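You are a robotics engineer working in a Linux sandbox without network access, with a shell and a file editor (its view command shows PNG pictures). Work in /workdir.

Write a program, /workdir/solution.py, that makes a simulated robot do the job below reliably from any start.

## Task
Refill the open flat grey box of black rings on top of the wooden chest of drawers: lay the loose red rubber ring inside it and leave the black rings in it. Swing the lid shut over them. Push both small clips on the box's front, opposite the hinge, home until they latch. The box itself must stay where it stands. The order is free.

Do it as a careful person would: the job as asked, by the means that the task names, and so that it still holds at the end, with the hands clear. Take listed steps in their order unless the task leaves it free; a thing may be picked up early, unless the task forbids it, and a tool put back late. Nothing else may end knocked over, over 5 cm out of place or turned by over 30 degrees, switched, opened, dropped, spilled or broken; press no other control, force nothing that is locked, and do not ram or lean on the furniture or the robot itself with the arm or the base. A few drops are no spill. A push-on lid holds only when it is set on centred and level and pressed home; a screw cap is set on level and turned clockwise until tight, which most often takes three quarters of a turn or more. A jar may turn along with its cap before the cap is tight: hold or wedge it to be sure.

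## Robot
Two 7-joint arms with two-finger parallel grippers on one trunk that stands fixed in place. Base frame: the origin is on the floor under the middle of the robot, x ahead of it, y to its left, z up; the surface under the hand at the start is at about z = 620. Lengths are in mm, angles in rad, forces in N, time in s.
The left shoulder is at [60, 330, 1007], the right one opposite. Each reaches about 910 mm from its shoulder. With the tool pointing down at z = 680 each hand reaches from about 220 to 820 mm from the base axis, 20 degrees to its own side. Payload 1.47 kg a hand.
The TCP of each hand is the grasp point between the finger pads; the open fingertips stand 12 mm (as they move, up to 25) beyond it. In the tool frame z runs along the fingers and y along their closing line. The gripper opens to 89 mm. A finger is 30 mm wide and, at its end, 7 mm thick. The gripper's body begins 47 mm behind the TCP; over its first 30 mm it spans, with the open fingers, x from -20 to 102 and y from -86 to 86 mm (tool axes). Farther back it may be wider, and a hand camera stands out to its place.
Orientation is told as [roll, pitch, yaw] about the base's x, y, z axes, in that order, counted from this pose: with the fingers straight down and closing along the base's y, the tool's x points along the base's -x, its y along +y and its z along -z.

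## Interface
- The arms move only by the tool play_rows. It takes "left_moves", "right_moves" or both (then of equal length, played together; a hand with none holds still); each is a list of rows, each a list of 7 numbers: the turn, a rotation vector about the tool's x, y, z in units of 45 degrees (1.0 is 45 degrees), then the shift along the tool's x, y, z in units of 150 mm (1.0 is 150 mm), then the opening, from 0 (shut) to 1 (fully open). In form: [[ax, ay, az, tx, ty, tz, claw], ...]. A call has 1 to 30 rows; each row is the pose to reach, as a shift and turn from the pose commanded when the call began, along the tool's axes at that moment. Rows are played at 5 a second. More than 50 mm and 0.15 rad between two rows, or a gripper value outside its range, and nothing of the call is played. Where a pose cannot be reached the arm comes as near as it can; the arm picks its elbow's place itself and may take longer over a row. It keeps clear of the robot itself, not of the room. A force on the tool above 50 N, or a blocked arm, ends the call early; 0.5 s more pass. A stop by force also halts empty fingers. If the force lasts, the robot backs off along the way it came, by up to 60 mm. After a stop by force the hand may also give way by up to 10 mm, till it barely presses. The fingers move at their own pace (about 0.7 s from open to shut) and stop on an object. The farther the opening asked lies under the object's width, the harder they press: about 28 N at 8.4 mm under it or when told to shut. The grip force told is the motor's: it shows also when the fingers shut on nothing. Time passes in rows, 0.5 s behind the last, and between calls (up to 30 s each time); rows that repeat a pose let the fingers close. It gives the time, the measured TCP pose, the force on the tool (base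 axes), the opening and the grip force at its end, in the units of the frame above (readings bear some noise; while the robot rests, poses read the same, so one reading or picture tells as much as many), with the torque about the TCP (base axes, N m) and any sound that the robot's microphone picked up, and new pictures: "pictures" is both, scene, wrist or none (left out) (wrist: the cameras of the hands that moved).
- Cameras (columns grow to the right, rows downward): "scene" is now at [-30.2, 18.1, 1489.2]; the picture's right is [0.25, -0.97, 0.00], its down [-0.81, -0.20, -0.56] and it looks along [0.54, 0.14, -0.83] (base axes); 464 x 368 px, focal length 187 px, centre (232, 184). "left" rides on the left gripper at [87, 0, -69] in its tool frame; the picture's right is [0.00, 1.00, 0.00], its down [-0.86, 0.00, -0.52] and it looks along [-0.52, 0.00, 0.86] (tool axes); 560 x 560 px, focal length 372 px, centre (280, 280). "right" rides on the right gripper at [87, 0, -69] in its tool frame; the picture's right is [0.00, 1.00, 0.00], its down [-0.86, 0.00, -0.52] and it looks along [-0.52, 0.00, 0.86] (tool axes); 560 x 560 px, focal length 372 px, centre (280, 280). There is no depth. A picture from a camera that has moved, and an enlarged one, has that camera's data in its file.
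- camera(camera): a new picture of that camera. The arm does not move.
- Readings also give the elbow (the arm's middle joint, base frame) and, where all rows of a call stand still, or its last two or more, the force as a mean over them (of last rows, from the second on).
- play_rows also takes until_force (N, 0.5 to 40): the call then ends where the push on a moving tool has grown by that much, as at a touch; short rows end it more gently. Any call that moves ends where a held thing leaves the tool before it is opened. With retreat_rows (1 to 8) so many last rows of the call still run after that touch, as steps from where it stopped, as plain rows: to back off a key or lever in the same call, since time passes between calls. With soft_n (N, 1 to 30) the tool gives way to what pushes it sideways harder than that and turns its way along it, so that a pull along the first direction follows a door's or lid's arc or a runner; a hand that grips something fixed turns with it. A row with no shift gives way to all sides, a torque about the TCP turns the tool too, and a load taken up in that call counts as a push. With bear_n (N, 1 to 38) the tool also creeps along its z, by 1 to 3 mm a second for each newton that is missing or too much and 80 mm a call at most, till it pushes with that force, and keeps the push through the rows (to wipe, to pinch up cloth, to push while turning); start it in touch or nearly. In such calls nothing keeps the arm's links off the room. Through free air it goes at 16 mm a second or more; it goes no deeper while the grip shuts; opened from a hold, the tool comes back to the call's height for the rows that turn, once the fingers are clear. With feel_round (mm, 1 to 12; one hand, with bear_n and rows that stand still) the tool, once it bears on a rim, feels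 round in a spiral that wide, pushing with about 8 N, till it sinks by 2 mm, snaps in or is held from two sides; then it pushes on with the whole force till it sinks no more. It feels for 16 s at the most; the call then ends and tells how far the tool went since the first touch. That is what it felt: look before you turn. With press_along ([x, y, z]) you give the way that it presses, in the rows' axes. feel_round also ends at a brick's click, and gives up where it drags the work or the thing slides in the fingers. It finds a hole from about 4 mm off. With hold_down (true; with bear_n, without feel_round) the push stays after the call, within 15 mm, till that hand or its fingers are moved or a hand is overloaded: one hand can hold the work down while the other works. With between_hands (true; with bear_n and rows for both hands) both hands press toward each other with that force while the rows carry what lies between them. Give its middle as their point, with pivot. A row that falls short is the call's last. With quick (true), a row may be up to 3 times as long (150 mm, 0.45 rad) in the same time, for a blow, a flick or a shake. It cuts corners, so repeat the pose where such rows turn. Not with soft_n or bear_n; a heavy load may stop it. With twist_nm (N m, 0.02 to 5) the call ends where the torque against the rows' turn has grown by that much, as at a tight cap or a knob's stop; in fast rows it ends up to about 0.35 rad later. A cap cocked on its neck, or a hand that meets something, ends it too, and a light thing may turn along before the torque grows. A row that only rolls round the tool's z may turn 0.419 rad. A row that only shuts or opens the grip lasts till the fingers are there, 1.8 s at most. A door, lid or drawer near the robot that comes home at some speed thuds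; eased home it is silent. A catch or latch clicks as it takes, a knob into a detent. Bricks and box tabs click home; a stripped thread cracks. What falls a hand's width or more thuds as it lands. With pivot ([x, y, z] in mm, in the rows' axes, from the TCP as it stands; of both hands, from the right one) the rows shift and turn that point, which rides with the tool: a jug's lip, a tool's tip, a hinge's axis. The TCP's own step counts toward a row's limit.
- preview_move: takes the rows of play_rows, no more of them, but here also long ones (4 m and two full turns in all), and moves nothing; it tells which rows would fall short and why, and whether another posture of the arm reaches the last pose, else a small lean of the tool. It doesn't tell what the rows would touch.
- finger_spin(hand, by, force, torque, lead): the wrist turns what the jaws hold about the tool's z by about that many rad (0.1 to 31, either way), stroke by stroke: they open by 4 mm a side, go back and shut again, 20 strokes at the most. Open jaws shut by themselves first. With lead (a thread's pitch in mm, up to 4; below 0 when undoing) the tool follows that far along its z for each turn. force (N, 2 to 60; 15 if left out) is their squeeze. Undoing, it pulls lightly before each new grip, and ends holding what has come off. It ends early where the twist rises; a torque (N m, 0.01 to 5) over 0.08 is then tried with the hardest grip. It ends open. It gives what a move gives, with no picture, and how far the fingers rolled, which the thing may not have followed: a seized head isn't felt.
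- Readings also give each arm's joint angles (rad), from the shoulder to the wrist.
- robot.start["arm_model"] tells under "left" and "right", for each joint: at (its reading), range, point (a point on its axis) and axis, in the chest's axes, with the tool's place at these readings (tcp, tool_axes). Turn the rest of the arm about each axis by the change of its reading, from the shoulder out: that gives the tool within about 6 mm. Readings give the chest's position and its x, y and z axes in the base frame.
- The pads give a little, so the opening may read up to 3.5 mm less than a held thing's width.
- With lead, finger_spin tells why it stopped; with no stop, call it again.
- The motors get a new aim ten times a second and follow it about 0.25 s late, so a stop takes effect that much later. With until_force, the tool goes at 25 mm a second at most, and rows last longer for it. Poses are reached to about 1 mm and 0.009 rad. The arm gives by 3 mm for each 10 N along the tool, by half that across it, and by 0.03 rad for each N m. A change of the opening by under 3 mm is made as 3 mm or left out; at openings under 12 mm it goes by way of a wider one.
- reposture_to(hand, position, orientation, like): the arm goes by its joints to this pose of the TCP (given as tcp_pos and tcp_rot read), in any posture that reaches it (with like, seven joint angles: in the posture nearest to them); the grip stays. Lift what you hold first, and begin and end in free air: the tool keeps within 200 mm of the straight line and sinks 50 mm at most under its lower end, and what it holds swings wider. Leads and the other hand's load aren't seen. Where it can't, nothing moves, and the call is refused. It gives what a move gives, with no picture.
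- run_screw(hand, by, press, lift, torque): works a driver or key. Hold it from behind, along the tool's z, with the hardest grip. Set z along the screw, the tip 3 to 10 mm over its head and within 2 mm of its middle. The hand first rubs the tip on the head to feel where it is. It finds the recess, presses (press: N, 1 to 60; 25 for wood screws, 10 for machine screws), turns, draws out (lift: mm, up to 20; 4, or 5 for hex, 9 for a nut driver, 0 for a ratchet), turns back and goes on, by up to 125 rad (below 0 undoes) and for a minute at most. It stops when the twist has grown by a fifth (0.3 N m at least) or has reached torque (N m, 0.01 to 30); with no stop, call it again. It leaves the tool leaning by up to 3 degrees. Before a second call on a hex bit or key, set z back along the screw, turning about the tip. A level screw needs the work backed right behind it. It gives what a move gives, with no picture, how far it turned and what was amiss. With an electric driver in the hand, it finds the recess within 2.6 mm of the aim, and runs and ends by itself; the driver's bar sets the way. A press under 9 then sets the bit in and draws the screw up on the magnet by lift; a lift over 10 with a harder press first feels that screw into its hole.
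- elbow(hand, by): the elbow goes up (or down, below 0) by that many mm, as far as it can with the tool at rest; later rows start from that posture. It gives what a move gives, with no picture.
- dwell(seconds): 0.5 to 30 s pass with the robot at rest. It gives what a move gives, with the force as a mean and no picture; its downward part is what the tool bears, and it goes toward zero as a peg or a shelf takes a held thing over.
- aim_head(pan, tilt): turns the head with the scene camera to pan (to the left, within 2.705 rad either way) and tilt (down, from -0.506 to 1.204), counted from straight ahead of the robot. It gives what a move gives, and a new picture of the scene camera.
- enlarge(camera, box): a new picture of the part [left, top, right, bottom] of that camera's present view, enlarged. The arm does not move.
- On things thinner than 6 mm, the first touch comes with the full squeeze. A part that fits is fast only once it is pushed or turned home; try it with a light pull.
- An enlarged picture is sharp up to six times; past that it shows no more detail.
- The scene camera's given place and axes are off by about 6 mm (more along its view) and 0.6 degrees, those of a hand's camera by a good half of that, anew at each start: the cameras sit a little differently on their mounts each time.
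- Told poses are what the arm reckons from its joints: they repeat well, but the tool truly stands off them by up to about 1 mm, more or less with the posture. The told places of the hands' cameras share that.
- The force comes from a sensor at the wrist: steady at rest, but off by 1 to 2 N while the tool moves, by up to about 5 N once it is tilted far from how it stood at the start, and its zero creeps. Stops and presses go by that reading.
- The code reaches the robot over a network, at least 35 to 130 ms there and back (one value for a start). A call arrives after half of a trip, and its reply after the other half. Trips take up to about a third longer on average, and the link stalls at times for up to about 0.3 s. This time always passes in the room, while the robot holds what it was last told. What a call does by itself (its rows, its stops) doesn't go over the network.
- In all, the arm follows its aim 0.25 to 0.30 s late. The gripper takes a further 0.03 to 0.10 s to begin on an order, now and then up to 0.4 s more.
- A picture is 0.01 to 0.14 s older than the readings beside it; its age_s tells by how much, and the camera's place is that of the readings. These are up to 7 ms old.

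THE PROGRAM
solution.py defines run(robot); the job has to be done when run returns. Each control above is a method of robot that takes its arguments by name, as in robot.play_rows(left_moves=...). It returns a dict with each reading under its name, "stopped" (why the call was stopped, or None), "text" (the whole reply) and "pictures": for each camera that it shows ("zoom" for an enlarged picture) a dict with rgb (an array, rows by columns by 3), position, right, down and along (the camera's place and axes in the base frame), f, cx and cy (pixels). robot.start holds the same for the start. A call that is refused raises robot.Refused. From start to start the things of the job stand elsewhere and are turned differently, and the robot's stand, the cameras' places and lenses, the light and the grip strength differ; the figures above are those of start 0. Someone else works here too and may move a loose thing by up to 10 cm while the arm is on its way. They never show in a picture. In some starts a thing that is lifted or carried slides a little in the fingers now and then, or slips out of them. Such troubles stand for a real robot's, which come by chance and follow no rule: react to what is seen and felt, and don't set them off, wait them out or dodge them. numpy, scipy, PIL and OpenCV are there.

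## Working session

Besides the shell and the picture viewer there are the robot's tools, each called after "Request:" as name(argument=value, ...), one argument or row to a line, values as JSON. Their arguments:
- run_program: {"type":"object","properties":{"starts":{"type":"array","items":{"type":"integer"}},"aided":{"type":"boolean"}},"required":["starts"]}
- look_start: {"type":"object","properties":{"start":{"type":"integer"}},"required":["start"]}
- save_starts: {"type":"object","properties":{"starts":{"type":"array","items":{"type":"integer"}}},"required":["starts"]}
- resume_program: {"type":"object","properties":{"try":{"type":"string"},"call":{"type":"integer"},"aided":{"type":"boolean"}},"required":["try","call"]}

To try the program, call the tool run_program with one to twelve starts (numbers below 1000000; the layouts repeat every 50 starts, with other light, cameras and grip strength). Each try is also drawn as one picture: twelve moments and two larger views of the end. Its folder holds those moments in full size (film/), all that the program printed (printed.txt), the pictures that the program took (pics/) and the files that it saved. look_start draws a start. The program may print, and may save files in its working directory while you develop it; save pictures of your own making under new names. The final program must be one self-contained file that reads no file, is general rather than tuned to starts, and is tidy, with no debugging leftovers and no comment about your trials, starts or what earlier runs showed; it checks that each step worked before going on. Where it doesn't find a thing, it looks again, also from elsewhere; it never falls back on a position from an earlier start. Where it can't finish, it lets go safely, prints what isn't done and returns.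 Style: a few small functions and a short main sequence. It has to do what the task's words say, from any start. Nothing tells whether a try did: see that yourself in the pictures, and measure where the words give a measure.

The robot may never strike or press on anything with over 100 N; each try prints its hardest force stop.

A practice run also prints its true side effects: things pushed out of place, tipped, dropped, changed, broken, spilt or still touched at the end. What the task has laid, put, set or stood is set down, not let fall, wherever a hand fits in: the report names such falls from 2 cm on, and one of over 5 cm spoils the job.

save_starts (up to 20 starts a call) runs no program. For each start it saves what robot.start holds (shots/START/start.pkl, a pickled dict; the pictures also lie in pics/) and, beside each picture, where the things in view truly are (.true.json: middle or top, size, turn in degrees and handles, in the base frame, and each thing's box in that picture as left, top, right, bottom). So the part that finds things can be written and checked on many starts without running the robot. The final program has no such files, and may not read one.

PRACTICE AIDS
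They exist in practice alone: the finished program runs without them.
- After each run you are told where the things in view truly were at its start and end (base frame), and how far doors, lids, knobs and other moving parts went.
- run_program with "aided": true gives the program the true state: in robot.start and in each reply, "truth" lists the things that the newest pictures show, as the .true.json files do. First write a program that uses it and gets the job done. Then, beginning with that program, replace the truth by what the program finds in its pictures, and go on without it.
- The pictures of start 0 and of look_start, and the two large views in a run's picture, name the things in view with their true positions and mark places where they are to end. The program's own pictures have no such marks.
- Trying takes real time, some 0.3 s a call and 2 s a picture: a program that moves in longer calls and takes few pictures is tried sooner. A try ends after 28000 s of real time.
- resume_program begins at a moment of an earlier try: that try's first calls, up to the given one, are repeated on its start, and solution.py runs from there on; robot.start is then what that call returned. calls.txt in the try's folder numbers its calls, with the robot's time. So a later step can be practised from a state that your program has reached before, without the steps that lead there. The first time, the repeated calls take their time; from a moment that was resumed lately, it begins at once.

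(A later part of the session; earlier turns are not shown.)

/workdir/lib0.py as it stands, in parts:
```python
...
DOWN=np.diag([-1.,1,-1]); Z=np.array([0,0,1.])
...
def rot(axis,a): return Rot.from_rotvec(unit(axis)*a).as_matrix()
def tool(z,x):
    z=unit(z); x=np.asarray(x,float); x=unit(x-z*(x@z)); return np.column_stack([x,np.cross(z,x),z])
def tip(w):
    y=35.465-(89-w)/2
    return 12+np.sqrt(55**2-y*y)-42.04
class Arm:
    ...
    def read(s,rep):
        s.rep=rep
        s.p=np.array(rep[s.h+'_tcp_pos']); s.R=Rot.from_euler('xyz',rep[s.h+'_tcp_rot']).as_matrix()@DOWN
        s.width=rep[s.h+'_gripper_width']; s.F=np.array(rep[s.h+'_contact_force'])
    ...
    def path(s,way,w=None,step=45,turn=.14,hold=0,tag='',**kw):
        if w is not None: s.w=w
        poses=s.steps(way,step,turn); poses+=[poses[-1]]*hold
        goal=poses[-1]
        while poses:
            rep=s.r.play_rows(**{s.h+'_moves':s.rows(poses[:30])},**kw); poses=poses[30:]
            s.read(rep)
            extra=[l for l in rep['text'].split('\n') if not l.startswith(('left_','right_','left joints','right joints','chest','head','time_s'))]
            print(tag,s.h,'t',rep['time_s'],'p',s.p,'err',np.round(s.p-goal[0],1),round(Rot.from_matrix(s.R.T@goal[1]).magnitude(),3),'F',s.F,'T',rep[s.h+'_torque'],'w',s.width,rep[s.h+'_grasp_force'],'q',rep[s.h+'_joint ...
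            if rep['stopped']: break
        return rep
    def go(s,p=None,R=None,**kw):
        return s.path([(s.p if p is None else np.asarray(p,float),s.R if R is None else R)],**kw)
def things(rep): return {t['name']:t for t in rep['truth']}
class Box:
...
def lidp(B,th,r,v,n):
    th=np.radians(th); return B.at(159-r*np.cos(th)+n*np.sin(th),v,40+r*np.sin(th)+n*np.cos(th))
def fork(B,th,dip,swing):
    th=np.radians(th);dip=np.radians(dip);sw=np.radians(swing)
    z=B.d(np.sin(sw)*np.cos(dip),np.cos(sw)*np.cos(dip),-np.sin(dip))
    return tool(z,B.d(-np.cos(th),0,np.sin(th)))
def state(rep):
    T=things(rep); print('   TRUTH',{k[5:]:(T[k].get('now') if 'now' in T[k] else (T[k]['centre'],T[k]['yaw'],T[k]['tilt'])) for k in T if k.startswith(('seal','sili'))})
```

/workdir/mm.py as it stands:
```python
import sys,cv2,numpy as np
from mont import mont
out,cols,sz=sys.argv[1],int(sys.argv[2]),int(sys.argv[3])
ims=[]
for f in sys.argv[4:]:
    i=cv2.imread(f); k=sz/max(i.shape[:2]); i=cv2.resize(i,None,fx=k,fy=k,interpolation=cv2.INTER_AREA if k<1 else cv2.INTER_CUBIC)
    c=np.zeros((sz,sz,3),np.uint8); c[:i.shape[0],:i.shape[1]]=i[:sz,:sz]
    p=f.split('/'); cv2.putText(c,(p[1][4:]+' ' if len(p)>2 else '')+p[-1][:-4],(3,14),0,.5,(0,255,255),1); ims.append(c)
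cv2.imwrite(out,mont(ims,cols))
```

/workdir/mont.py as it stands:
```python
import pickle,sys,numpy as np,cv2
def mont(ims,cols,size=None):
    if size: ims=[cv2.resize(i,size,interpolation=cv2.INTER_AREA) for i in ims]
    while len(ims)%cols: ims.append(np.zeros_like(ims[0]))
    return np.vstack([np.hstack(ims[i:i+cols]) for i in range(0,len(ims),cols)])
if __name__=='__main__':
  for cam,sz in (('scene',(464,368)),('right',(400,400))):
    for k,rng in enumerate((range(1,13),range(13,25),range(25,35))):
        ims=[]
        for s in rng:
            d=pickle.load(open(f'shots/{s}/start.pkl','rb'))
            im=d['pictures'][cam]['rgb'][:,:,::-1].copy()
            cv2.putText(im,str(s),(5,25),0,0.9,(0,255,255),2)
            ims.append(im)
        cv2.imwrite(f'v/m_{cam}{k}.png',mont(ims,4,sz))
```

```bash
cd /workdir; sed -E "s/T \[[^]]*\] //; s/q \[[^]]*\] //; s/, 'box left clip.*//" runs/005_start7/printed.txt | head -46; ls runs/005_start7/pics | grep png | tr '\n' ' '
```

```text
 left t 2.6 p [ 300.2  429.1 1101. ] err [ 0.2 -0.9  1. ] 0.003 F [ 0.   0.4 -0.5] w 88.9 0.0 stop None []
 right t 4.5 p [285.7  21.6 900.1] err [-0.3 -0.4  0.1] 0.003 F [-0.2  0.1  0.3] w 63.8 0.0 stop None []
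 right t 6.1 p [286.8  22.3 700.3] err [0.8 0.3 0.3] 0.002 F [ 0.5 -0.1 -0.1] w 63.8 0.2 stop None []
 right t 7.1 p [286.1  22.2 650. ] err [0.1 0.2 0. ] 0.002 F [-0.1  0.1 -0.6] w 63.8 0.1 stop None []
touch right t 8.7 p [286.9  23.  640.5] err [ 0.9  1.  10.5] 0.002 F [ 0.2 -0.1  0.4] w 63.8 0.1 stop stopped in row 5 (right hand): the force on the tool changed by as much as was asked; the commanded pose now lies on the row's line, as far along as the tool got ["stopped in row 5 (right hand): the force on the tool changed by as much as was asked; the commanded pose now lies on the row's line, as far along as the tool got"]
table 620.518087051773
 right t 9.6 p [284.7  21.2 645.6] err [-1.3 -0.8 -0.2] 0.002 F [-0.2 -0.1 -0.1] w 63.8 0.1 stop None []
 right t 11.0 p [284.7  21.3 645.6] err [0.  0.1 0. ] 0.007 F [ 0.2  0.2 -0.1] w 50.2 0.0 stop None []
   TRUTH {'one seal': ([286.0, 22.0, 623.0], -102.0, 0), 'box': ([610.0, 0.0, 640.0], -120.0, 0), 'box lid': 110.0
 right t 12.2 p [284.7  21.3 645.6] err [0. 0. 0.] 0.0 F [ 0.2 -0.1  0.3] w 44.8 0.0 stop None []
   TRUTH {'one seal': ([286.0, 21.0, 623.0], -101.0, 0), 'box': ([610.0, 0.0, 640.0], -120.0, 0), 'box lid': 110.0
 right t 13.4 p [284.7  21.3 645.7] err [0.  0.  0.1] 0.0 F [0.  0.1 0.5] w 41.4 1.0 stop None []
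   TRUTH {'one seal': ([285.0, 21.0, 623.0], -101.0, 0), 'box': ([610.0, 0.0, 640.0], -120.0, 0), 'box lid': 110.0
 right t 14.8 p [284.7  21.3 645.7] err [0. 0. 0.] 0.0 F [0.1 0.1 0.2] w 37.2 2.0 stop None []
   TRUTH {'one seal': ([285.0, 21.0, 623.0], -100.0, 0), 'box': ([610.0, 0.0, 640.0], -120.0, 0), 'box lid': 110.0
 right t 16.3 p [287.1  22.3 800.3] err [1.1 0.3 0.3] 0.002 F [0.1 0.1 0.1] w 36.5 0.0 stop None []
   TRUTH {'one seal': ([281.0, 21.0, 623.0], -107.0, 0), 'box': ([610.0, 0.0, 640.0], -120.0, 0), 'box lid': 110.0
 right t 18.3 p [587.4 -39.  797.9] err [-0.1 -0.  -2.1] 0.004 F [ 0.1  0.7 -0.2] w 36.5 0.0 stop None []
   TRUTH {'one seal': ([281.0, 21.0, 623.0], -107.0, 0), 'box': ([610.0, 0.0, 640.0], -120.0, 0), 'box lid': 110.0
 right t 19.9 p [587.2 -39.7 660.8] err [-0.3 -0.7  0.8] 0.003 F [-0.2 -0.2 -0.1] w 36.5 0.0 stop None []
touch right t 21.5 p [588.5 -38.4 647.7] err [ 1.   0.6 12.7] 0.003 F [ 0.2 -0.4  0.8] w 36.5 0.0 stop stopped in row 6 (right hand): the force on the tool changed by as much as was asked; the commanded pose now lies on the row's line, as far along as the tool got ["stopped in row 6 (right hand): the force on the tool changed by as much as was asked; the commanded pose now lies on the row's line, as far along as the tool got"]
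   TRUTH {'one seal': ([281.0, 21.0, 623.0], -107.0, 0), 'box': ([610.0, 0.0, 640.0], -120.0, 0), 'box lid': 110.0
 right t 22.3 p [587.6 -39.7 649. ] err [-0.9 -1.3 -0.2] 0.003 F [0.3 0.1 0. ] w 36.5 0.0 stop None []
 right t 24.1 p [587.4 -39.3 649.1] err [-0.2  0.4  0.1] 0.008 F [0.2 0.  0.2] w 56.2 0.1 stop None []
   TRUTH {'one seal': ([281.0, 21.0, 623.0], -107.0, 0), 'box': ([610.0, 0.0, 640.0], -120.0, 0), 'box lid': 110.0
 right t 26.1 p [535.7  -8.  900.4] err [0.2 1.  0.4] 0.006 F [ 0.3 -0.1  0.3] w 56.2 0.1 stop None []
   TRUTH {'one seal': ([281.0, 21.0, 623.0], -107.0, 0), 'box': ([610.0, 0.0, 640.0], -120.0, 0), 'box lid': 110.0
 right t 29.0 p [ 520.8 -298.8 1051.4] err [0.8 1.2 1.4] 0.005 F [ 0.  -0.2  0. ] w 88.9 0.2 stop None []
REPOST 34.3 [ 600.1 -349.2 1050.3] [-0.408, -0.15, 0.15, 2.302, 1.548, 0.777, 1.333] None
 right t 36.6 p [ 734.2 -292.7  931.6] err [-1.2 -0.9 -0.3] 0.004 F [ 0.9  0.4 -0.7] w 88.9 0.0 stop None []
 right t 39.0 p [ 781.  -214.2  901.7] err [ 0.6 -0.3 -0.2] 0.003 F [ 0.8  0.4 -0.6] w 88.9 0.1 stop None []
   TRUTH {'one seal': ([281.0, 21.0, 623.0], -107.0, 0), 'box': ([610.0, 0.0, 640.0], -120.0, 0), 'box lid': 110.0
 right t 42.1 p [ 662.7 -146.3  923.4] err [-0.9  0.1 -0.1] 0.003 F [ 0.9  0.2 -0.6] w 88.9 0.0 stop None []
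   TRUTH {'one seal': ([281.0, 21.0, 623.0], -107.0, 0), 'box': ([611.0, 1.0, 640.0], -120.0, 0), 'box lid': 83.9
 right t 46.1 p [550.5 -82.2 873.2] err [-0.1 -1.  -0.1] 0.006 F [ 0.5  1.  -1.2] w 88.9 0.1 stop None []
   TRUTH {'one seal': ([281.0, 21.0, 623.0], -107.0, 0), 'box': ([611.0, 1.0, 640.0], -120.0, 0), 'box lid': 43.4
 right t 50.1 p [473.8 -35.8 762.2] err [1.  0.4 0.2] 0.003 F [ 0.2 -0.9 -1.6] w 88.9 0.1 stop None []
   TRUTH {'one seal': ([281.0, 21.0, 623.0], -107.0, 0), 'box': ([611.0, 2.0, 640.0], -120.0, 0), 'box lid': 13.4
 right t 51.3 p [464.4 -30.7 739. ] err [-0.6  1.1 -0.2] 0.006 F [ 0.3 -0.2 -1.3] w 88.9 0.1 stop None []
   TRUTH {'one seal': ([281.0, 21.0, 623.0], -107.0, 0), 'box': ([611.0, 2.0, 640.0], -120.0, 0), 'box lid': 7.8
(-100, 55) right t 54.3 p [469.4  -8.2 714.7] err [ 0.5 -0.8 -0.2] 0.0 F [-0.1 -0.8 -1.7] w 88.9 0.1 stop None []
   TRUTH {'one seal': ([281.0, 21.0, 623.0], -107.0, 0), 'box': ([620.0, 14.0, 640.0], -123.0, 0), 'box lid': 3.0
(-105, 48) right t 55.5 p [466.5 -10.9 708.5] err [0.1 0.8 0.6] 0.001 F [0.6 0.1 0. ] w 88.9 0.1 stop None ['heard: thud']
   TRUTH {'one seal': ([281.0, 21.0, 623.0], -107.0, 0), 'box': ([620.0, 14.0, 640.0], -123.0, 0), 'box lid': -0.0
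(-110, 48) right t 56.5 p [464.5 -15.9 707.9] err [0.6 0.2 0. ] 0.002 F [ 0.4 -0.1 -0.3] w 88.9 0.0 stop None []
   TRUTH {'one seal': ([281.0, 21.0, 623.0], -107.0, 0), 'box': ([620.0, 14.0, 640.0], -123.0, 0), 'box lid': -0.0
000_left.png 000_right.png 000_scene.png 003_right.png 005_right.png 007_right.png 008_right.png 009_right.png 011_right.png 012_right.png 013_right.png 014_right.png 017_right.png 019_right.png 021_right.png 025_right.png 025_scene.png 026_right.png 026_scene.png 027_right.png 027_scene.png 028_right.png 028_scene.png 029_right.png 029_scene.png 030_right.png 030_scene.png 031_scene.png 032_scene.png 033_scene.png 034_scene.png 035_scene.png 036_scene.png 037_scene.png 038_scene.png 039_right.png 039_scene.png 
```

```bash
cd /workdir; python3 mm.py v/a.png 4 420 runs/005_start7/pics/{005_right,007_right,009_right,011_right,012_right,013_right,025_right,026_right,028_right,030_right,031_scene,039_right}.png
```

```text
(no output)
```

View /workdir/v/a.png

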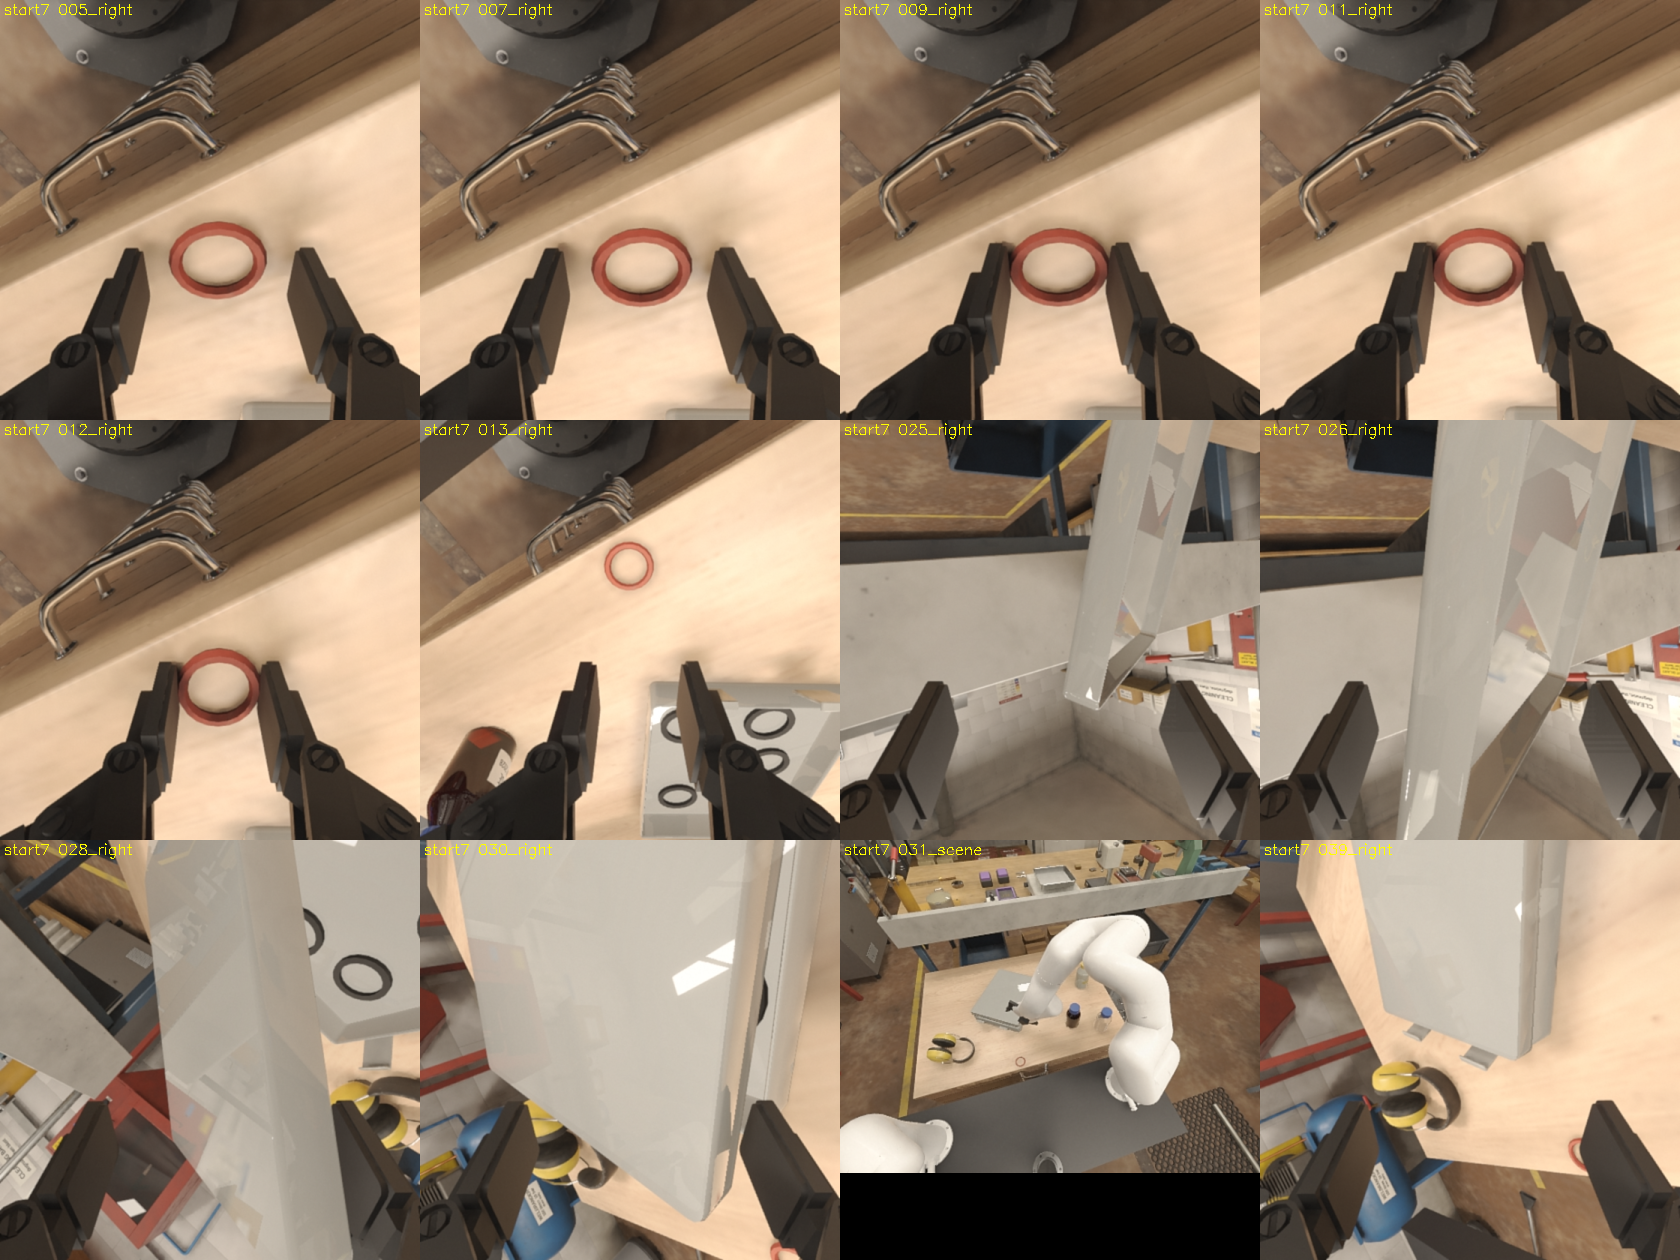

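```bash
cd /workdir; cp e1.py e_old.py; cat > e1.py <<'E'
def run(robot):
    T=things(robot.start); B=Box(T)
    L=Arm(robot,'left'); R=Arm(robot,'right')
    L.go([300,430,1100],DOWN)
    ring=np.array(T['silicone seal']['centre']); D=rot(Z,-.5)@DOWN
    R.go([*ring[:2],900],D,w=64)
    for gap,w in ((0,37),(0,30),(0,22),(1.2,30),(-1,30),(0,12)):
        print('=====',gap,w)
        rep=R.go([*ring[:2],680],D,w=64,pictures='wrist')
        ring=np.array(things(rep)['silicone seal']['centre'])
        R.go([*ring[:2],650],D)
        R.go([*ring[:2],630],D,until_force=3,step=4,tag='touch')
        z=R.p[2]-tip(R.width); print('table',z)
        R.go([*ring[:2],z+tip(46)+gap],D,w=50,hold=2)
        state(R.go([*ring[:2],z+tip(w)+gap],D,w=w,hold=4,pictures='wrist'))
        state(R.go([*ring[:2],660],D,step=5,pictures='wrist'))
        state(R.path([(np.array([*ring[:2],760]),D),(np.array([*ring[:2],660]),D)],pictures='wrist'))
        R.go([*ring[:2],z+tip(w)+1],D,step=5)
        state(R.go(w=56,hold=3,pictures='wrist'))
E
sed -i "s/extra=\[l for l in rep\['text'\].split('\\\\n') if not l.startswith((/extra=[l for l in rep['text'].split('\\\\n') if not l.startswith(('stopped',/; s/'stop',rep\['stopped'\]/'stop',(rep['stopped'] or '')[:60]/" lib0.py
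cat lib0.py e1.py > solution.py
```

```text
(no output)
```

Request:
run_program(
  starts=[11],
  aided=true,
)

```text
start 11: the program ran to its end; ended at 79 s after 56 calls; force stops 0; side effects: none; picture: runs/006_start11/film.png
truly, at the start (base frame, mm): silicone seal middle [354.0, 47.0, 623.0], turned -122.0 degrees; seal box middle [619.0, 0.0, 640.0], turned -120.0 degrees; seal box lid middle [821.0, -116.0, 803.0], turned to 110.0 degrees (shut 0.0, open 110.0); seal box left clip middle [499.0, 139.0, 664.0], turned to 30.0 degrees (shut 0.0, open 80.0); seal box right clip middle [439.0, 35.0, 664.0], turned to 30.0 degrees (shut 0.0, open 80.0); cap middle [419.0, -270.0, 749.0], turned 140.0 degrees
truly, at the end (base frame, mm): silicone seal middle [351.0, 43.0, 623.0], turned -136.0 degrees; seal box middle [619.0, 0.0, 640.0], turned -120.0 degrees; seal box lid middle [821.0, -116.0, 803.0], turned to 110.0 degrees (shut 0.0, open 110.0); seal box left clip middle [499.0, 139.0, 664.0], turned to 30.0 degrees (shut 0.0, open 80.0); seal box right clip middle [439.0, 35.0, 664.0], turned to 30.0 degrees (shut 0.0, open 80.0); shaft seal middle [514.0, -19.0, 626.0], turned -123.0 degrees; shaft seal middle [560.0, 80.0, 626.0], turned -116.0 degrees; top sheet stock chest drawer middle [541.0, -30.0, 532.0], slid to 0.0 (shut 0.0, open 613.0); shaft seal middle [646.0, 55.0, 626.0], turned -118.0 degrees; second sheet stock chest drawer middle [541.0, -30.0, 431.0], slid to 0.0 (shut 0.0, open 613.0); ear defenders middle [419.0, 300.0, 661.0], turned 160.0 degrees; reagent bottle middle [419.0, -270.0, 688.0], turned 140.0 degrees; shaft seal middle [667.0, -97.0, 626.0], turned -127.0 degrees; shaft seal middle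 [719.0, 19.0, 626.0], turned -125.0 degrees; third sheet stock chest drawer middle [541.0, -30.0, 330.0], slid to 0.0 (shut 0.0, open 613.0); sample bottle middle [359.0, -400.0, 688.0], turned 90.0 degrees
truly, parts that move: seal box lid turns from 0 (shut) to 110 (open) degrees: 110 at the start, 110 to 110 on the way, 110 at the end; seal box left clip turns from 0 (shut) to 80 (open) degrees: 30 at the start, 30 to 30 on the way, 30 at the end; seal box right clip turns from 0 (shut) to 80 (open) degrees: 30 at the start, 30 to 30 on the way, 30 at the end; top sheet stock chest drawer slides from 0 (shut) to 613 (open) mm: 0 at the start, 0 to 0 on the way, 0 at the end; second sheet stock chest drawer slides from 0 (shut) to 613 (open) mm: 0 at the start, 0 to 0 on the way, 0 at the end; third sheet stock chest drawer slides from 0 (shut) to 613 (open) mm: 0 at the start, 0 to 0 on the way, 0 at the end
TRUTH {'one seal': ([351.0, 43.0, 623.0], -132.0, 0), 'box': ([619.0, 0.0, 640.0], -120.0, 0), 'box lid': 110.0, 'box left clip': 30.0, 'box right clip': 30.0}
===== 0 12
 right t 67.3 p [351.8  44.5 680.5] err [-0.2  0.5  0.5] 0.006 F [ 0.4 -0.1  0.1] T [0.01, 0.05, -0.01] w 63.6 0.1 q [0.997, 0.592, -0.075, 2.199, 0.134, 0.351, -1.833] stop  []
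 right t 68.1 p [350.8  43.2 650.3] err [-0.2  0.2  0.3] 0.002 F [-0.4  0.   0.1] T [-0.02, -0.07, -0.02] w 63.6 0.0 q [0.988, 0.679, -0.063, 2.171, 0.131, 0.297, -1.827] stop  []
touch right t 69.6 p [351.7  42.5 640.9] err [ 0.7 -0.5 10.9] 0.001 F [ 0.  -0.1  0.6] T [0.02, 0.0, 0.0] w 63.6 0.0 q [0.979, 0.707, -0.056, 2.161, 0.127, 0.278, -1.829] stop stopped in row 5 (right hand): the force on the tool changed []
table 620.8724978154492
 right t 71.3 p [350.3  42.9 644.1] err [-0.7 -0.1  0.1] 0.001 F [0.1 0.  0.1] T [-0.01, 0.0, 0.0] w 50.0 0.1 q [0.981, 0.695, -0.056, 2.168, 0.127, 0.281, -1.826] stop  []
 right t 72.9 p [350.7  43.2 645.7] err [-0.3  0.2 -0. ] 0.001 F [-0.2 -0.3  0.8] T [-0.02, 0.0, 0.0] w 22.0 25.2 q [0.981, 0.691, -0.056, 2.168, 0.126, 0.284, -1.826] stop  []
   TRUTH {'one seal': ([351.0, 43.0, 623.0], -136.0, 0), 'box': ([619.0, 0.0, 640.0], -120.0, 0), 'box lid': 110.0, 'box left clip': 30.0, 'box right clip': 30.0}
 right t 74.2 p [351.6  43.2 659.9] err [ 0.6  0.2 -0.1] 0.001 F [ 0.1 -0.2 -0.3] T [0.02, 0.02, 0.0] w 22.0 25.2 q [0.983, 0.649, -0.061, 2.182, 0.119, 0.312, -1.82] stop  []
   TRUTH {'one seal': ([352.0, 43.0, 637.0], -136.0, 0), 'box': ([619.0, 0.0, 640.0], -120.0, 0), 'box lid': 110.0, 'box left clip': 30.0, 'box right clip': 30.0}
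 right t 76.2 p [351.   42.5 659.6] err [ 0.  -0.5 -0.4] 0.01 F [ 0.   0.1 -0.1] T [0.01, 0.01, -0.01] w 22.0 24.5 q [0.972, 0.649, -0.054, 2.183, 0.115, 0.312, -1.829] stop  []
   TRUTH {'one seal': ([351.0, 42.0, 637.0], -136.0, 0), 'box': ([619.0, 0.0, 640.0], -120.0, 0), 'box lid': 110.0, 'box left clip': 30.0, 'box right clip': 30.0}
 right t 77.4 p [350.7  43.5 647.2] err [-0.3  0.5  0.5] 0.003 F [ 0.2 -0.1  0.3] T [0.03, 0.03, 0.0] w 22.0 25.2 q [0.977, 0.686, -0.052, 2.169, 0.115, 0.286, -1.815] stop  []
 right t 79.0 p [350.9  43.4 647.2] err [ 0.2 -0.1  0. ] 0.0 F [ 0.  -0.1  0.1] T [0.01, 0.0, 0.01] w 56.0 0.1 q [0.977, 0.686, -0.054, 2.169, 0.115, 0.286, -1.815] stop  []
   TRUTH {'one seal': ([351.0, 43.0, 623.0], -136.0, 0), 'box': ([619.0, 0.0, 640.0], -120.0, 0), 'box lid': 110.0, 'box left clip': 30.0, 'box right clip': 30.0}
```

```bash
cd /workdir; cat > pp.sh <<'E'
sed -E "s/T \[[^]]*\] //; s/q \[[^]]*\] //; s/, 'box left clip.*//; s/stop  \[\]//; s/err [^F]*F/F/" $1/printed.txt
E
bash pp.sh runs/006_start11 | awk '/=====|table/{print} /TRUTH/{print prev, substr($0,1,55)} {prev=$0}'; ls runs/006_start11/pics | grep png | tr '\n' ' '
```

```text
===== 0 37
table 620.6639179706932
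 right t 10.6 p [353.5  46.7 645.2] F [-0.1  0.   0.5] w 37.2 1.3     TRUTH {'one seal': ([354.0, 46.0, 623.0], -123.0, 0)
 right t 11.8 p [354.4  47.3 659.7] F [ 0.1 -0.2 -0.2] w 37.2 0.9     TRUTH {'one seal': ([355.0, 47.0, 638.0], -123.0, 0)
 right t 13.6 p [354.7  46.9 660. ] F [-0.1  0.2  0.3] w 37.2 1.3     TRUTH {'one seal': ([355.0, 46.0, 638.0], -123.0, 0)
 right t 16.4 p [353.6  47.1 646.1] F [0.2 0.1 0.3] w 56.0 0.0     TRUTH {'one seal': ([354.0, 46.0, 623.0], -123.0, 0)
===== 0 30
table 620.9563075244023
 right t 22.8 p [353.9  46.3 645.5] F [ 0.1 -0.3  0.5] w 30.0 4.1     TRUTH {'one seal': ([354.0, 46.0, 623.0], -123.0, 0)
 right t 24.0 p [354.   45.7 659.5] F [ 0.2  0.  -0.1] w 30.0 3.3     TRUTH {'one seal': ([353.0, 45.0, 637.0], -124.0, 0)
 right t 26.0 p [354.   46.2 659.8] F [0.2 0.  0.1] w 30.0 4.2     TRUTH {'one seal': ([353.0, 46.0, 637.0], -124.0, 1)
 right t 29.0 p [354.3  45.9 647.3] F [ 0.3 -0.2  0.1] w 55.6 0.0     TRUTH {'one seal': ([354.0, 46.0, 623.0], -125.0, 0)
===== 0 22
table 620.8724978154492
 right t 35.4 p [354.1  46.3 646.4] F [-0.1  0.1  0.2] w 25.2 9.9     TRUTH {'one seal': ([354.0, 46.0, 623.0], -127.0, 0)
 right t 36.6 p [353.7  46.6 660. ] F [0.3 0.1 0.1] w 25.2 10.0     TRUTH {'one seal': ([353.0, 46.0, 637.0], -127.0, 0)
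 right t 38.4 p [354.1  45.8 659.1] F [ 0.2 -0.1  0.2] w 25.2 9.5     TRUTH {'one seal': ([354.0, 45.0, 636.0], -127.0, 0)
 right t 41.5 p [353.9  45.3 647. ] F [0.3 0.1 0.1] w 55.6 0.1     TRUTH {'one seal': ([353.0, 45.0, 623.0], -128.0, 0)
===== 1.2 30
table 620.7724978154491
 right t 47.5 p [352.8  45.3 646.7] F [ 0.3  0.  -0.1] w 30.8 2.9     TRUTH {'one seal': ([353.0, 45.0, 623.0], -129.0, 0)
 right t 48.7 p [352.8  44.3 659.6] F [ 0.5 -0.1 -0.1] w 30.8 3.3     TRUTH {'one seal': ([353.0, 44.0, 636.0], -129.0, 0)
 right t 50.5 p [353.2  45.6 660.4] F [0.4 0.  0.1] w 30.8 2.4     TRUTH {'one seal': ([353.0, 45.0, 637.0], -129.0, 0)
 right t 53.5 p [352.4  44.8 646.7] F [0.2 0.  0.2] w 55.6 0.0     TRUTH {'one seal': ([352.0, 44.0, 623.0], -129.0, 0)
===== -1 30
table 620.7724978154491
 right t 60.0 p [352.   43.6 645.3] F [ 0.1 -0.8  5.3] w 30.8 2.9     TRUTH {'one seal': ([351.0, 43.0, 623.0], -131.0, 0)
 right t 61.2 p [351.6  44.  658.3] F [ 0.2  0.  -0.1] w 30.8 3.1     TRUTH {'one seal': ([351.0, 44.0, 636.0], -131.0, 0)
 right t 63.0 p [352.4  45.1 660.3] F [0.1 0.  0. ] w 30.8 3.0     TRUTH {'one seal': ([352.0, 45.0, 638.0], -131.0, 0)
 right t 66.0 p [352.1  43.1 645.7] F [ 0.1 -0.2  0.1] w 55.6 0.0     TRUTH {'one seal': ([351.0, 43.0, 623.0], -132.0, 0)
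===== 0 12
table 620.8724978154492
 right t 72.9 p [350.7  43.2 645.7] F [-0.2 -0.3  0.8] w 22.0 25.2     TRUTH {'one seal': ([351.0, 43.0, 623.0], -136.0, 0)
 right t 74.2 p [351.6  43.2 659.9] F [ 0.1 -0.2 -0.3] w 22.0 25.2     TRUTH {'one seal': ([352.0, 43.0, 637.0], -136.0, 0)
 right t 76.2 p [351.   42.5 659.6] F [ 0.   0.1 -0.1] w 22.0 24.5     TRUTH {'one seal': ([351.0, 42.0, 637.0], -136.0, 0)
 right t 79.0 p [350.9  43.4 647.2] F [ 0.  -0.1  0.1] w 56.0 0.1     TRUTH {'one seal': ([351.0, 43.0, 623.0], -136.0, 0)
000_left.png 000_right.png 000_scene.png 003_right.png 008_right.png 009_right.png 011_right.png 013_right.png 014_right.png 019_right.png 021_right.png 022_right.png 024_right.png 026_right.png 030_right.png 032_right.png 033_right.png 035_right.png 037_right.png 041_right.png 043_right.png 044_right.png 046_right.png 048_right.png 052_right.png 054_right.png 055_right.png 057_right.png 059_right.png 064_right.png 065_right.png 066_right.png 069_right.png 
```

```bash
cd /workdir; cat >> lib0.py <<'E'
F=np.diag([-1.,-1,1])
def euler(R): return Rot.from_matrix(R@DOWN).as_euler('xyz').tolist()
def repost(A,p,R,like):
    rep=A.r.reposture_to(hand=A.h,position=[float(x) for x in p],orientation=euler(R),like=like); A.read(rep); print('REPOST',rep['time_s'],A.p,rep[A.h+'_joint angles'],rep['stopped'])
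def lidpose(B,t,sw0=15,r=270):
    k=np.clip((100-t)/85,0,1)
    Q=fork(B,t,20+25*k,sw0*(1-k))@F
    d=(20+89*max(0,Q[:,1]@B.v))/(Q[:,2]@B.v)
    return lidp(B,t,r,-120,0)-Q@np.array([0,44.5,12-d]),Q
E
cat > e1.py <<'E'
def lid(robot,B,R,t0):
    R.go([520,-300,1050],R.R,w=89)
    p,Q=lidpose(B,t0-7.5)
    repost(R,[600,-350,1050],Q,[0.1,0.4,0,1.9,2.2,0.5,0.9])
    R.go(p-90*Q[:,2],Q,pictures='wrist')
    state(R.go(p,Q,step=20,pictures='wrist'))
    for ts in ((95,90,85,80,75,70),(65,60,55,50,45,40),(35,30,25,20,15,10,6)):
        state(R.path([lidpose(B,t) for t in ts],step=15,turn=.06,pictures='wrist'))
    Q=fork(B,0,45,0)@F
    def at(v,z): return B.at(-111,v,z)-Q@np.array([0,44.5,12])
    for v,z in ((-100,48),(-105,48),(-110,48),(-112,46),(-114,44),(-115,43),(-116,42),(-117,41),(-118,40),(-119,39),(-120,38),(-122,36),(-125,33),(-135,33)):
        state(R.go(at(v,z),Q,step=2,pictures='wrist',tag=str((v,z))))
    state(R.go(R.p-100*B.v+200*Z,Q,pictures='both'))
def run(robot):
    T=things(robot.start); B=Box(T)
    L=Arm(robot,'left'); R=Arm(robot,'right')
    L.go([300,430,1100],DOWN)
    lid(robot,B,R,T['seal box lid']['now'])
E
cat lib0.py e1.py > solution.py
```

```text
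(no output)
```

Request:
run_program(
  starts=[11],
  aided=true,
)

```text
start 11: the program ran to its end; ended at 41 s after 23 calls; force stops 0; side effects: none; picture: runs/007_start11/film.png
truly, at the start (base frame, mm): silicone seal middle [354.0, 47.0, 623.0], turned -122.0 degrees; seal box middle [619.0, 0.0, 640.0], turned -120.0 degrees; seal box lid middle [821.0, -116.0, 803.0], turned to 110.0 degrees (shut 0.0, open 110.0); seal box left clip middle [499.0, 139.0, 664.0], turned to 30.0 degrees (shut 0.0, open 80.0); seal box right clip middle [439.0, 35.0, 664.0], turned to 30.0 degrees (shut 0.0, open 80.0); cap middle [419.0, -270.0, 749.0], turned 140.0 degrees
truly, at the end (base frame, mm): silicone seal middle [354.0, 47.0, 623.0], turned -122.0 degrees; seal box middle [624.0, 7.0, 640.0], turned -120.0 degrees; seal box lid middle [624.0, 7.0, 681.0], turned to -0.0 degrees (shut 0.0, open 110.0); seal box left clip middle [504.0, 146.0, 664.0], turned to 30.0 degrees (shut 0.0, open 80.0); seal box right clip middle [444.0, 42.0, 664.0], turned to 30.1 degrees (shut 0.0, open 80.0); cap middle [419.0, -270.0, 749.0], turned 140.0 degrees; reagent bottle middle [419.0, -270.0, 688.0], turned 140.0 degrees; shaft seal middle [518.0, -13.0, 626.0], turned -122.0 degrees; cap middle [359.0, -400.0, 749.0], turned 90.0 degrees; sample bottle middle [359.0, -400.0, 688.0], turned 90.0 degrees; shaft seal middle [672.0, -93.0, 626.0], turned -127.0 degrees; shaft seal middle [564.0, 86.0, 626.0], turned -117.0 degrees; top sheet stock chest drawer middle [541.0, -30.0, 532.0], slid to 0.0 (shut 0.0, open 613.0); shaft seal middle [650.0, 61.0, 626.0], turned -118.0 degrees; wash bottle middle [639.0, -391.0, 725.0], turned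 -70.0 degrees; shaft seal middle [724.0, 25.0, 626.0], turned -125.0 degrees
truly, parts that move: seal box lid turns from 0 (shut) to 110 (open) degrees: 110 at the start, -0 to 110 on the way, -0 at the end; seal box left clip turns from 0 (shut) to 80 (open) degrees: 30 at the start, 30 to 30 on the way, 30 at the end; seal box right clip turns from 0 (shut) to 80 (open) degrees: 30 at the start, 30 to 30.1 on the way, 30.1 at the end; counting scale pan slides from -3 (shut) to 14 (open) mm: 0 at the start, 0 to 0 on the way, 0 at the end; battery charger switch turns from 0 (shut) to 90 (open) degrees: 0 at the start, 0 to 0 on the way, 0 at the end; counting scale switch turns from 0 (shut) to 90 (open) degrees: -0 at the start, -0 to -0 on the way, -0 at the end; top sheet stock chest drawer slides from 0 (shut) to 613 (open) mm: 0 at the start, 0 to 0 on the way, 0 at the end; second sheet stock chest drawer slides from 0 (shut) to 613 (open) mm: 0 at the start, 0 to 0 on the way, 0 at the end
4.0, 7.0, 640.0], -120.0, 0), 'box lid': -0.0, 'box left clip': 30.0, 'box right clip': 30.1}
(-118, 40) right t 33.5 p [474.9 -26.9 699.4] err [-0.5 -0.1 -0.6] 0.007 F [0.3 0.  0.1] T [-0.01, 0.03, 0.03] w 88.8 0.0 q [0.428, 0.593, 0.127, 2.206, 2.4, 0.461, -1.318] stop  []
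   TRUTH {'one seal': ([354.0, 47.0, 623.0], -122.0, 0), 'box': ([624.0, 7.0, 640.0], -120.0, 0), 'box lid': -0.0, 'box left clip': 30.0, 'box right clip': 30.1}
(-119, 39) right t 34.3 p [474.8 -27.9 699.4] err [-0.1 -0.2  0.4] 0.0 F [0.3 0.1 0.2] T [-0.03, 0.04, 0.04] w 88.8 0.0 q [0.429, 0.592, 0.124, 2.208, 2.412, 0.463, -1.323] stop  []
   TRUTH {'one seal': ([354.0, 47.0, 623.0], -122.0, 0), 'box': ([624.0, 7.0, 640.0], -120.0, 0), 'box lid': -0.0, 'box left clip': 30.0, 'box right clip': 30.1}
(-120, 38) right t 35.1 p [475.  -28.9 697.9] err [ 0.6 -0.4 -0.1] 0.002 F [0.  0.  0.1] T [-0.01, 0.0, 0.01] w 88.8 0.0 q [0.429, 0.595, 0.122, 2.208, 2.412, 0.466, -1.325] stop  []
   TRUTH {'one seal': ([354.0, 47.0, 623.0], -122.0, 0), 'box': ([624.0, 7.0, 640.0], -120.0, 0), 'box lid': -0.0, 'box left clip': 30.0, 'box right clip': 30.1}
(-122, 36) right t 36.1 p [473.1 -30.2 696.1] err [-0.3  0.1  0.1] 0.002 F [0.  0.  0.1] T [0.0, 0.0, 0.01] w 88.8 0.0 q [0.429, 0.595, 0.119, 2.215, 2.419, 0.473, -1.333] stop  []
   TRUTH {'one seal': ([354.0, 47.0, 623.0], -122.0, 0), 'box': ([624.0, 7.0, 640.0], -120.0, 0), 'box lid': -0.0, 'box left clip': 30.0, 'box right clip': 30.1}
(-125, 33) right t 37.4 p [472.1 -32.5 691.9] err [ 0.2  0.4 -1.1] 0.002 F [0.1 0.  0.1] T [-0.03, 0.02, 0.02] w 88.8 0.0 q [0.429, 0.606, 0.113, 2.217, 2.423, 0.483, -1.342] stop  []
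   TRUTH {'one seal': ([354.0, 47.0, 623.0], -122.0, 0), 'box': ([624.0, 7.0, 640.0], -120.0, 0), 'box lid': -0.0, 'box left clip': 30.0, 'box right clip': 30.1}
(-135, 33) right t 39.2 p [467.4 -41.5 693.3] err [0.5 0.  0.3] 0.007 F [0.  0.1 0. ] T [-0.02, 0.0, -0.01] w 88.8 0.0 q [0.415, 0.585, 0.11, 2.25, 2.402, 0.501, -1.344] stop  []
   TRUTH {'one seal': ([354.0, 47.0, 623.0], -122.0, 0), 'box': ([624.0, 7.0, 640.0], -120.0, 0), 'box lid': -0.0, 'box left clip': 30.0, 'box right clip': 30.1}
 right t 40.9 p [ 416.1 -128.8  893.4] err [-1.3 -0.7  0.1] 0.005 F [ 0.1  0.3 -0.1] T [-0.03, 0.01, 0.02] w 88.8 0.1 q [0.283, -0.302, 0.148, 2.742, 1.564, 0.459, -0.436] stop  []
   TRUTH {'one seal': ([354.0, 47.0, 623.0], -122.0, 0), 'box': ([624.0, 7.0, 640.0], -120.0, 0), 'box lid': -0.0, 'box left clip': 30.0, 'box right clip': 30.1}
```

```bash
cd /workdir; bash pp.sh runs/007_start11 | awk '/=====|table|REPOST/{print} /TRUTH/{sub(/.*.box.:/,"",$0); print prev, $0} {prev=$0}' | head -16; ls runs/007_start11/pics | grep png | tr '\n' ' '
```

```text
REPOST 10.0 [ 599.7 -348.4 1049.8] [-0.428, -0.058, 0.068, 2.238, 1.503, 1.03, 1.274] None
 right t 14.0 p [ 803.9 -219.6  899.5] F [-0.2  0.   0. ] w 88.8 0.0   ([619.0, 0.0, 640.0], -120.0, 0), 'box lid': 110.0
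 right t 18.0 p [ 660.4 -148.1  923.2] F [0. 0. 0.] w 88.8 0.0   ([619.0, 0.0, 640.0], -120.0, 0), 'box lid': 82.1
 right t 21.0 p [555.7 -65.7 855.1] F [-1.5 -0.3 -0.2] w 88.8 0.0   ([619.0, 0.0, 640.0], -120.0, 0), 'box lid': 39.9
 right t 24.4 p [489.3 -14.1 708.5] F [ 0.3 -1.  -1.1] w 88.8 0.0   ([620.0, 2.0, 640.0], -120.0, 0), 'box lid': 5.8
(-100, 48) right t 25.6 p [483.4 -10.4 707.3] F [-0.5 -1.4 -1.1] w 88.8 0.0   ([620.0, 3.0, 640.0], -121.0, 0), 'box lid': 5.4
(-105, 48) right t 26.8 p [482.3 -15.4 708. ] F [-0.4  0.  -1.1] w 88.8 0.1   ([620.0, 4.0, 640.0], -121.0, 0), 'box lid': 4.5
(-110, 48) right t 28.0 p [479.2 -20.5 707.7] F [ 0.3 -0.2 -1.3] w 88.8 0.0   ([620.0, 4.0, 640.0], -121.0, 0), 'box lid': 3.2
(-112, 46) right t 29.0 p [478.4 -21.8 706.6] F [ 0.3 -0.7 -1.4] w 88.8 0.0   ([620.0, 3.0, 640.0], -121.0, 0), 'box lid': 2.6
(-114, 44) right t 30.0 p [477.4 -22.6 704. ] F [ 0.2 -0.3 -0.7] w 88.8 0.2   ([620.0, 3.0, 640.0], -121.0, 0), 'box lid': 1.7
(-115, 43) right t 30.8 p [477.  -24.3 703.5] F [0.5 0.2 0. ] w 88.8 0.0 stop  ['heard: thud']  ([624.0, 7.0, 640.0], -120.0, 0), 'box lid': -0.0
(-116, 42) right t 31.6 p [476.  -25.5 701.3] F [0.1 0.  0. ] w 88.8 0.2   ([624.0, 7.0, 640.0], -120.0, 0), 'box lid': -0.0
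(-117, 41) right t 32.5 p [476.1 -25.4 701.5] F [0.1 0.  0.1] w 88.8 0.1   ([624.0, 7.0, 640.0], -120.0, 0), 'box lid': -0.0
(-118, 40) right t 33.5 p [474.9 -26.9 699.4] F [0.3 0.  0.1] w 88.8 0.0   ([624.0, 7.0, 640.0], -120.0, 0), 'box lid': -0.0
(-119, 39) right t 34.3 p [474.8 -27.9 699.4] F [0.3 0.1 0.2] w 88.8 0.0   ([624.0, 7.0, 640.0], -120.0, 0), 'box lid': -0.0
(-120, 38) right t 35.1 p [475.  -28.9 697.9] F [0.  0.  0.1] w 88.8 0.0   ([624.0, 7.0, 640.0], -120.0, 0), 'box lid': -0.0
000_left.png 000_right.png 000_scene.png 005_right.png 006_right.png 007_right.png 009_right.png 010_right.png 012_right.png 013_right.png 014_right.png 015_right.png 016_right.png 018_right.png 019_right.png 020_right.png 021_right.png 022_right.png 023_right.png 025_right.png 026_right.png 027_right.png 028_right.png 028_scene.png 
```

```bash
cd /workdir; tail -3 runs/007_start11/calls.txt; cat > e1.py <<'E'
def run(robot):
    T=things(robot.start); B=Box(T)
    L=Arm(robot,'left'); R=Arm(robot,'right')
    QR=tool(-Z,B.u); QL=tool(-Z,-B.u)
    R.go(B.at(-60,-60,250),QR,w=0,pictures='both')
    for v in (-60,60):
        R.go(B.at(0,v,110),QR)
        R.go(B.at(0,v,70),QR,until_force=3,step=5)
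        print('lid top',R.p[2]-tip(0)-620)
        state(R.go(hold=9,bear_n=30,hold_down=True,pictures='scene'))
        L.go(B.at(-230,v,250),QL,w=0,pictures='wrist')
        L.go(B.at(-215,v,48+24),QL,pictures='both')
        for u in range(-202,-166,3):
            rep=L.go(B.at(u,v,48+24),QL,step=3,hold=1,until_force=38,pictures='wrist',tag=str(u))
            print('   RF',rep['right_contact_force'],rep['right_tcp_pos'],'Lu',round((L.p-B.c)@B.u,1),round(L.F@B.u,1)); state(rep)
            if rep['stopped'] or L.F@B.u<-30: break
        state(L.go(B.at(-215,v,48+24),QL,pictures='both'))
        state(L.go(B.at(-230,v,200),QL,pictures='both'))
        R.read(L.rep)
        R.go(B.at(0,v,110),QR)
E
cat lib0.py e1.py > solution.py
```

```text
21 37.4 s play_rows
22 39.2 s play_rows
23 40.9 s play_rows
```

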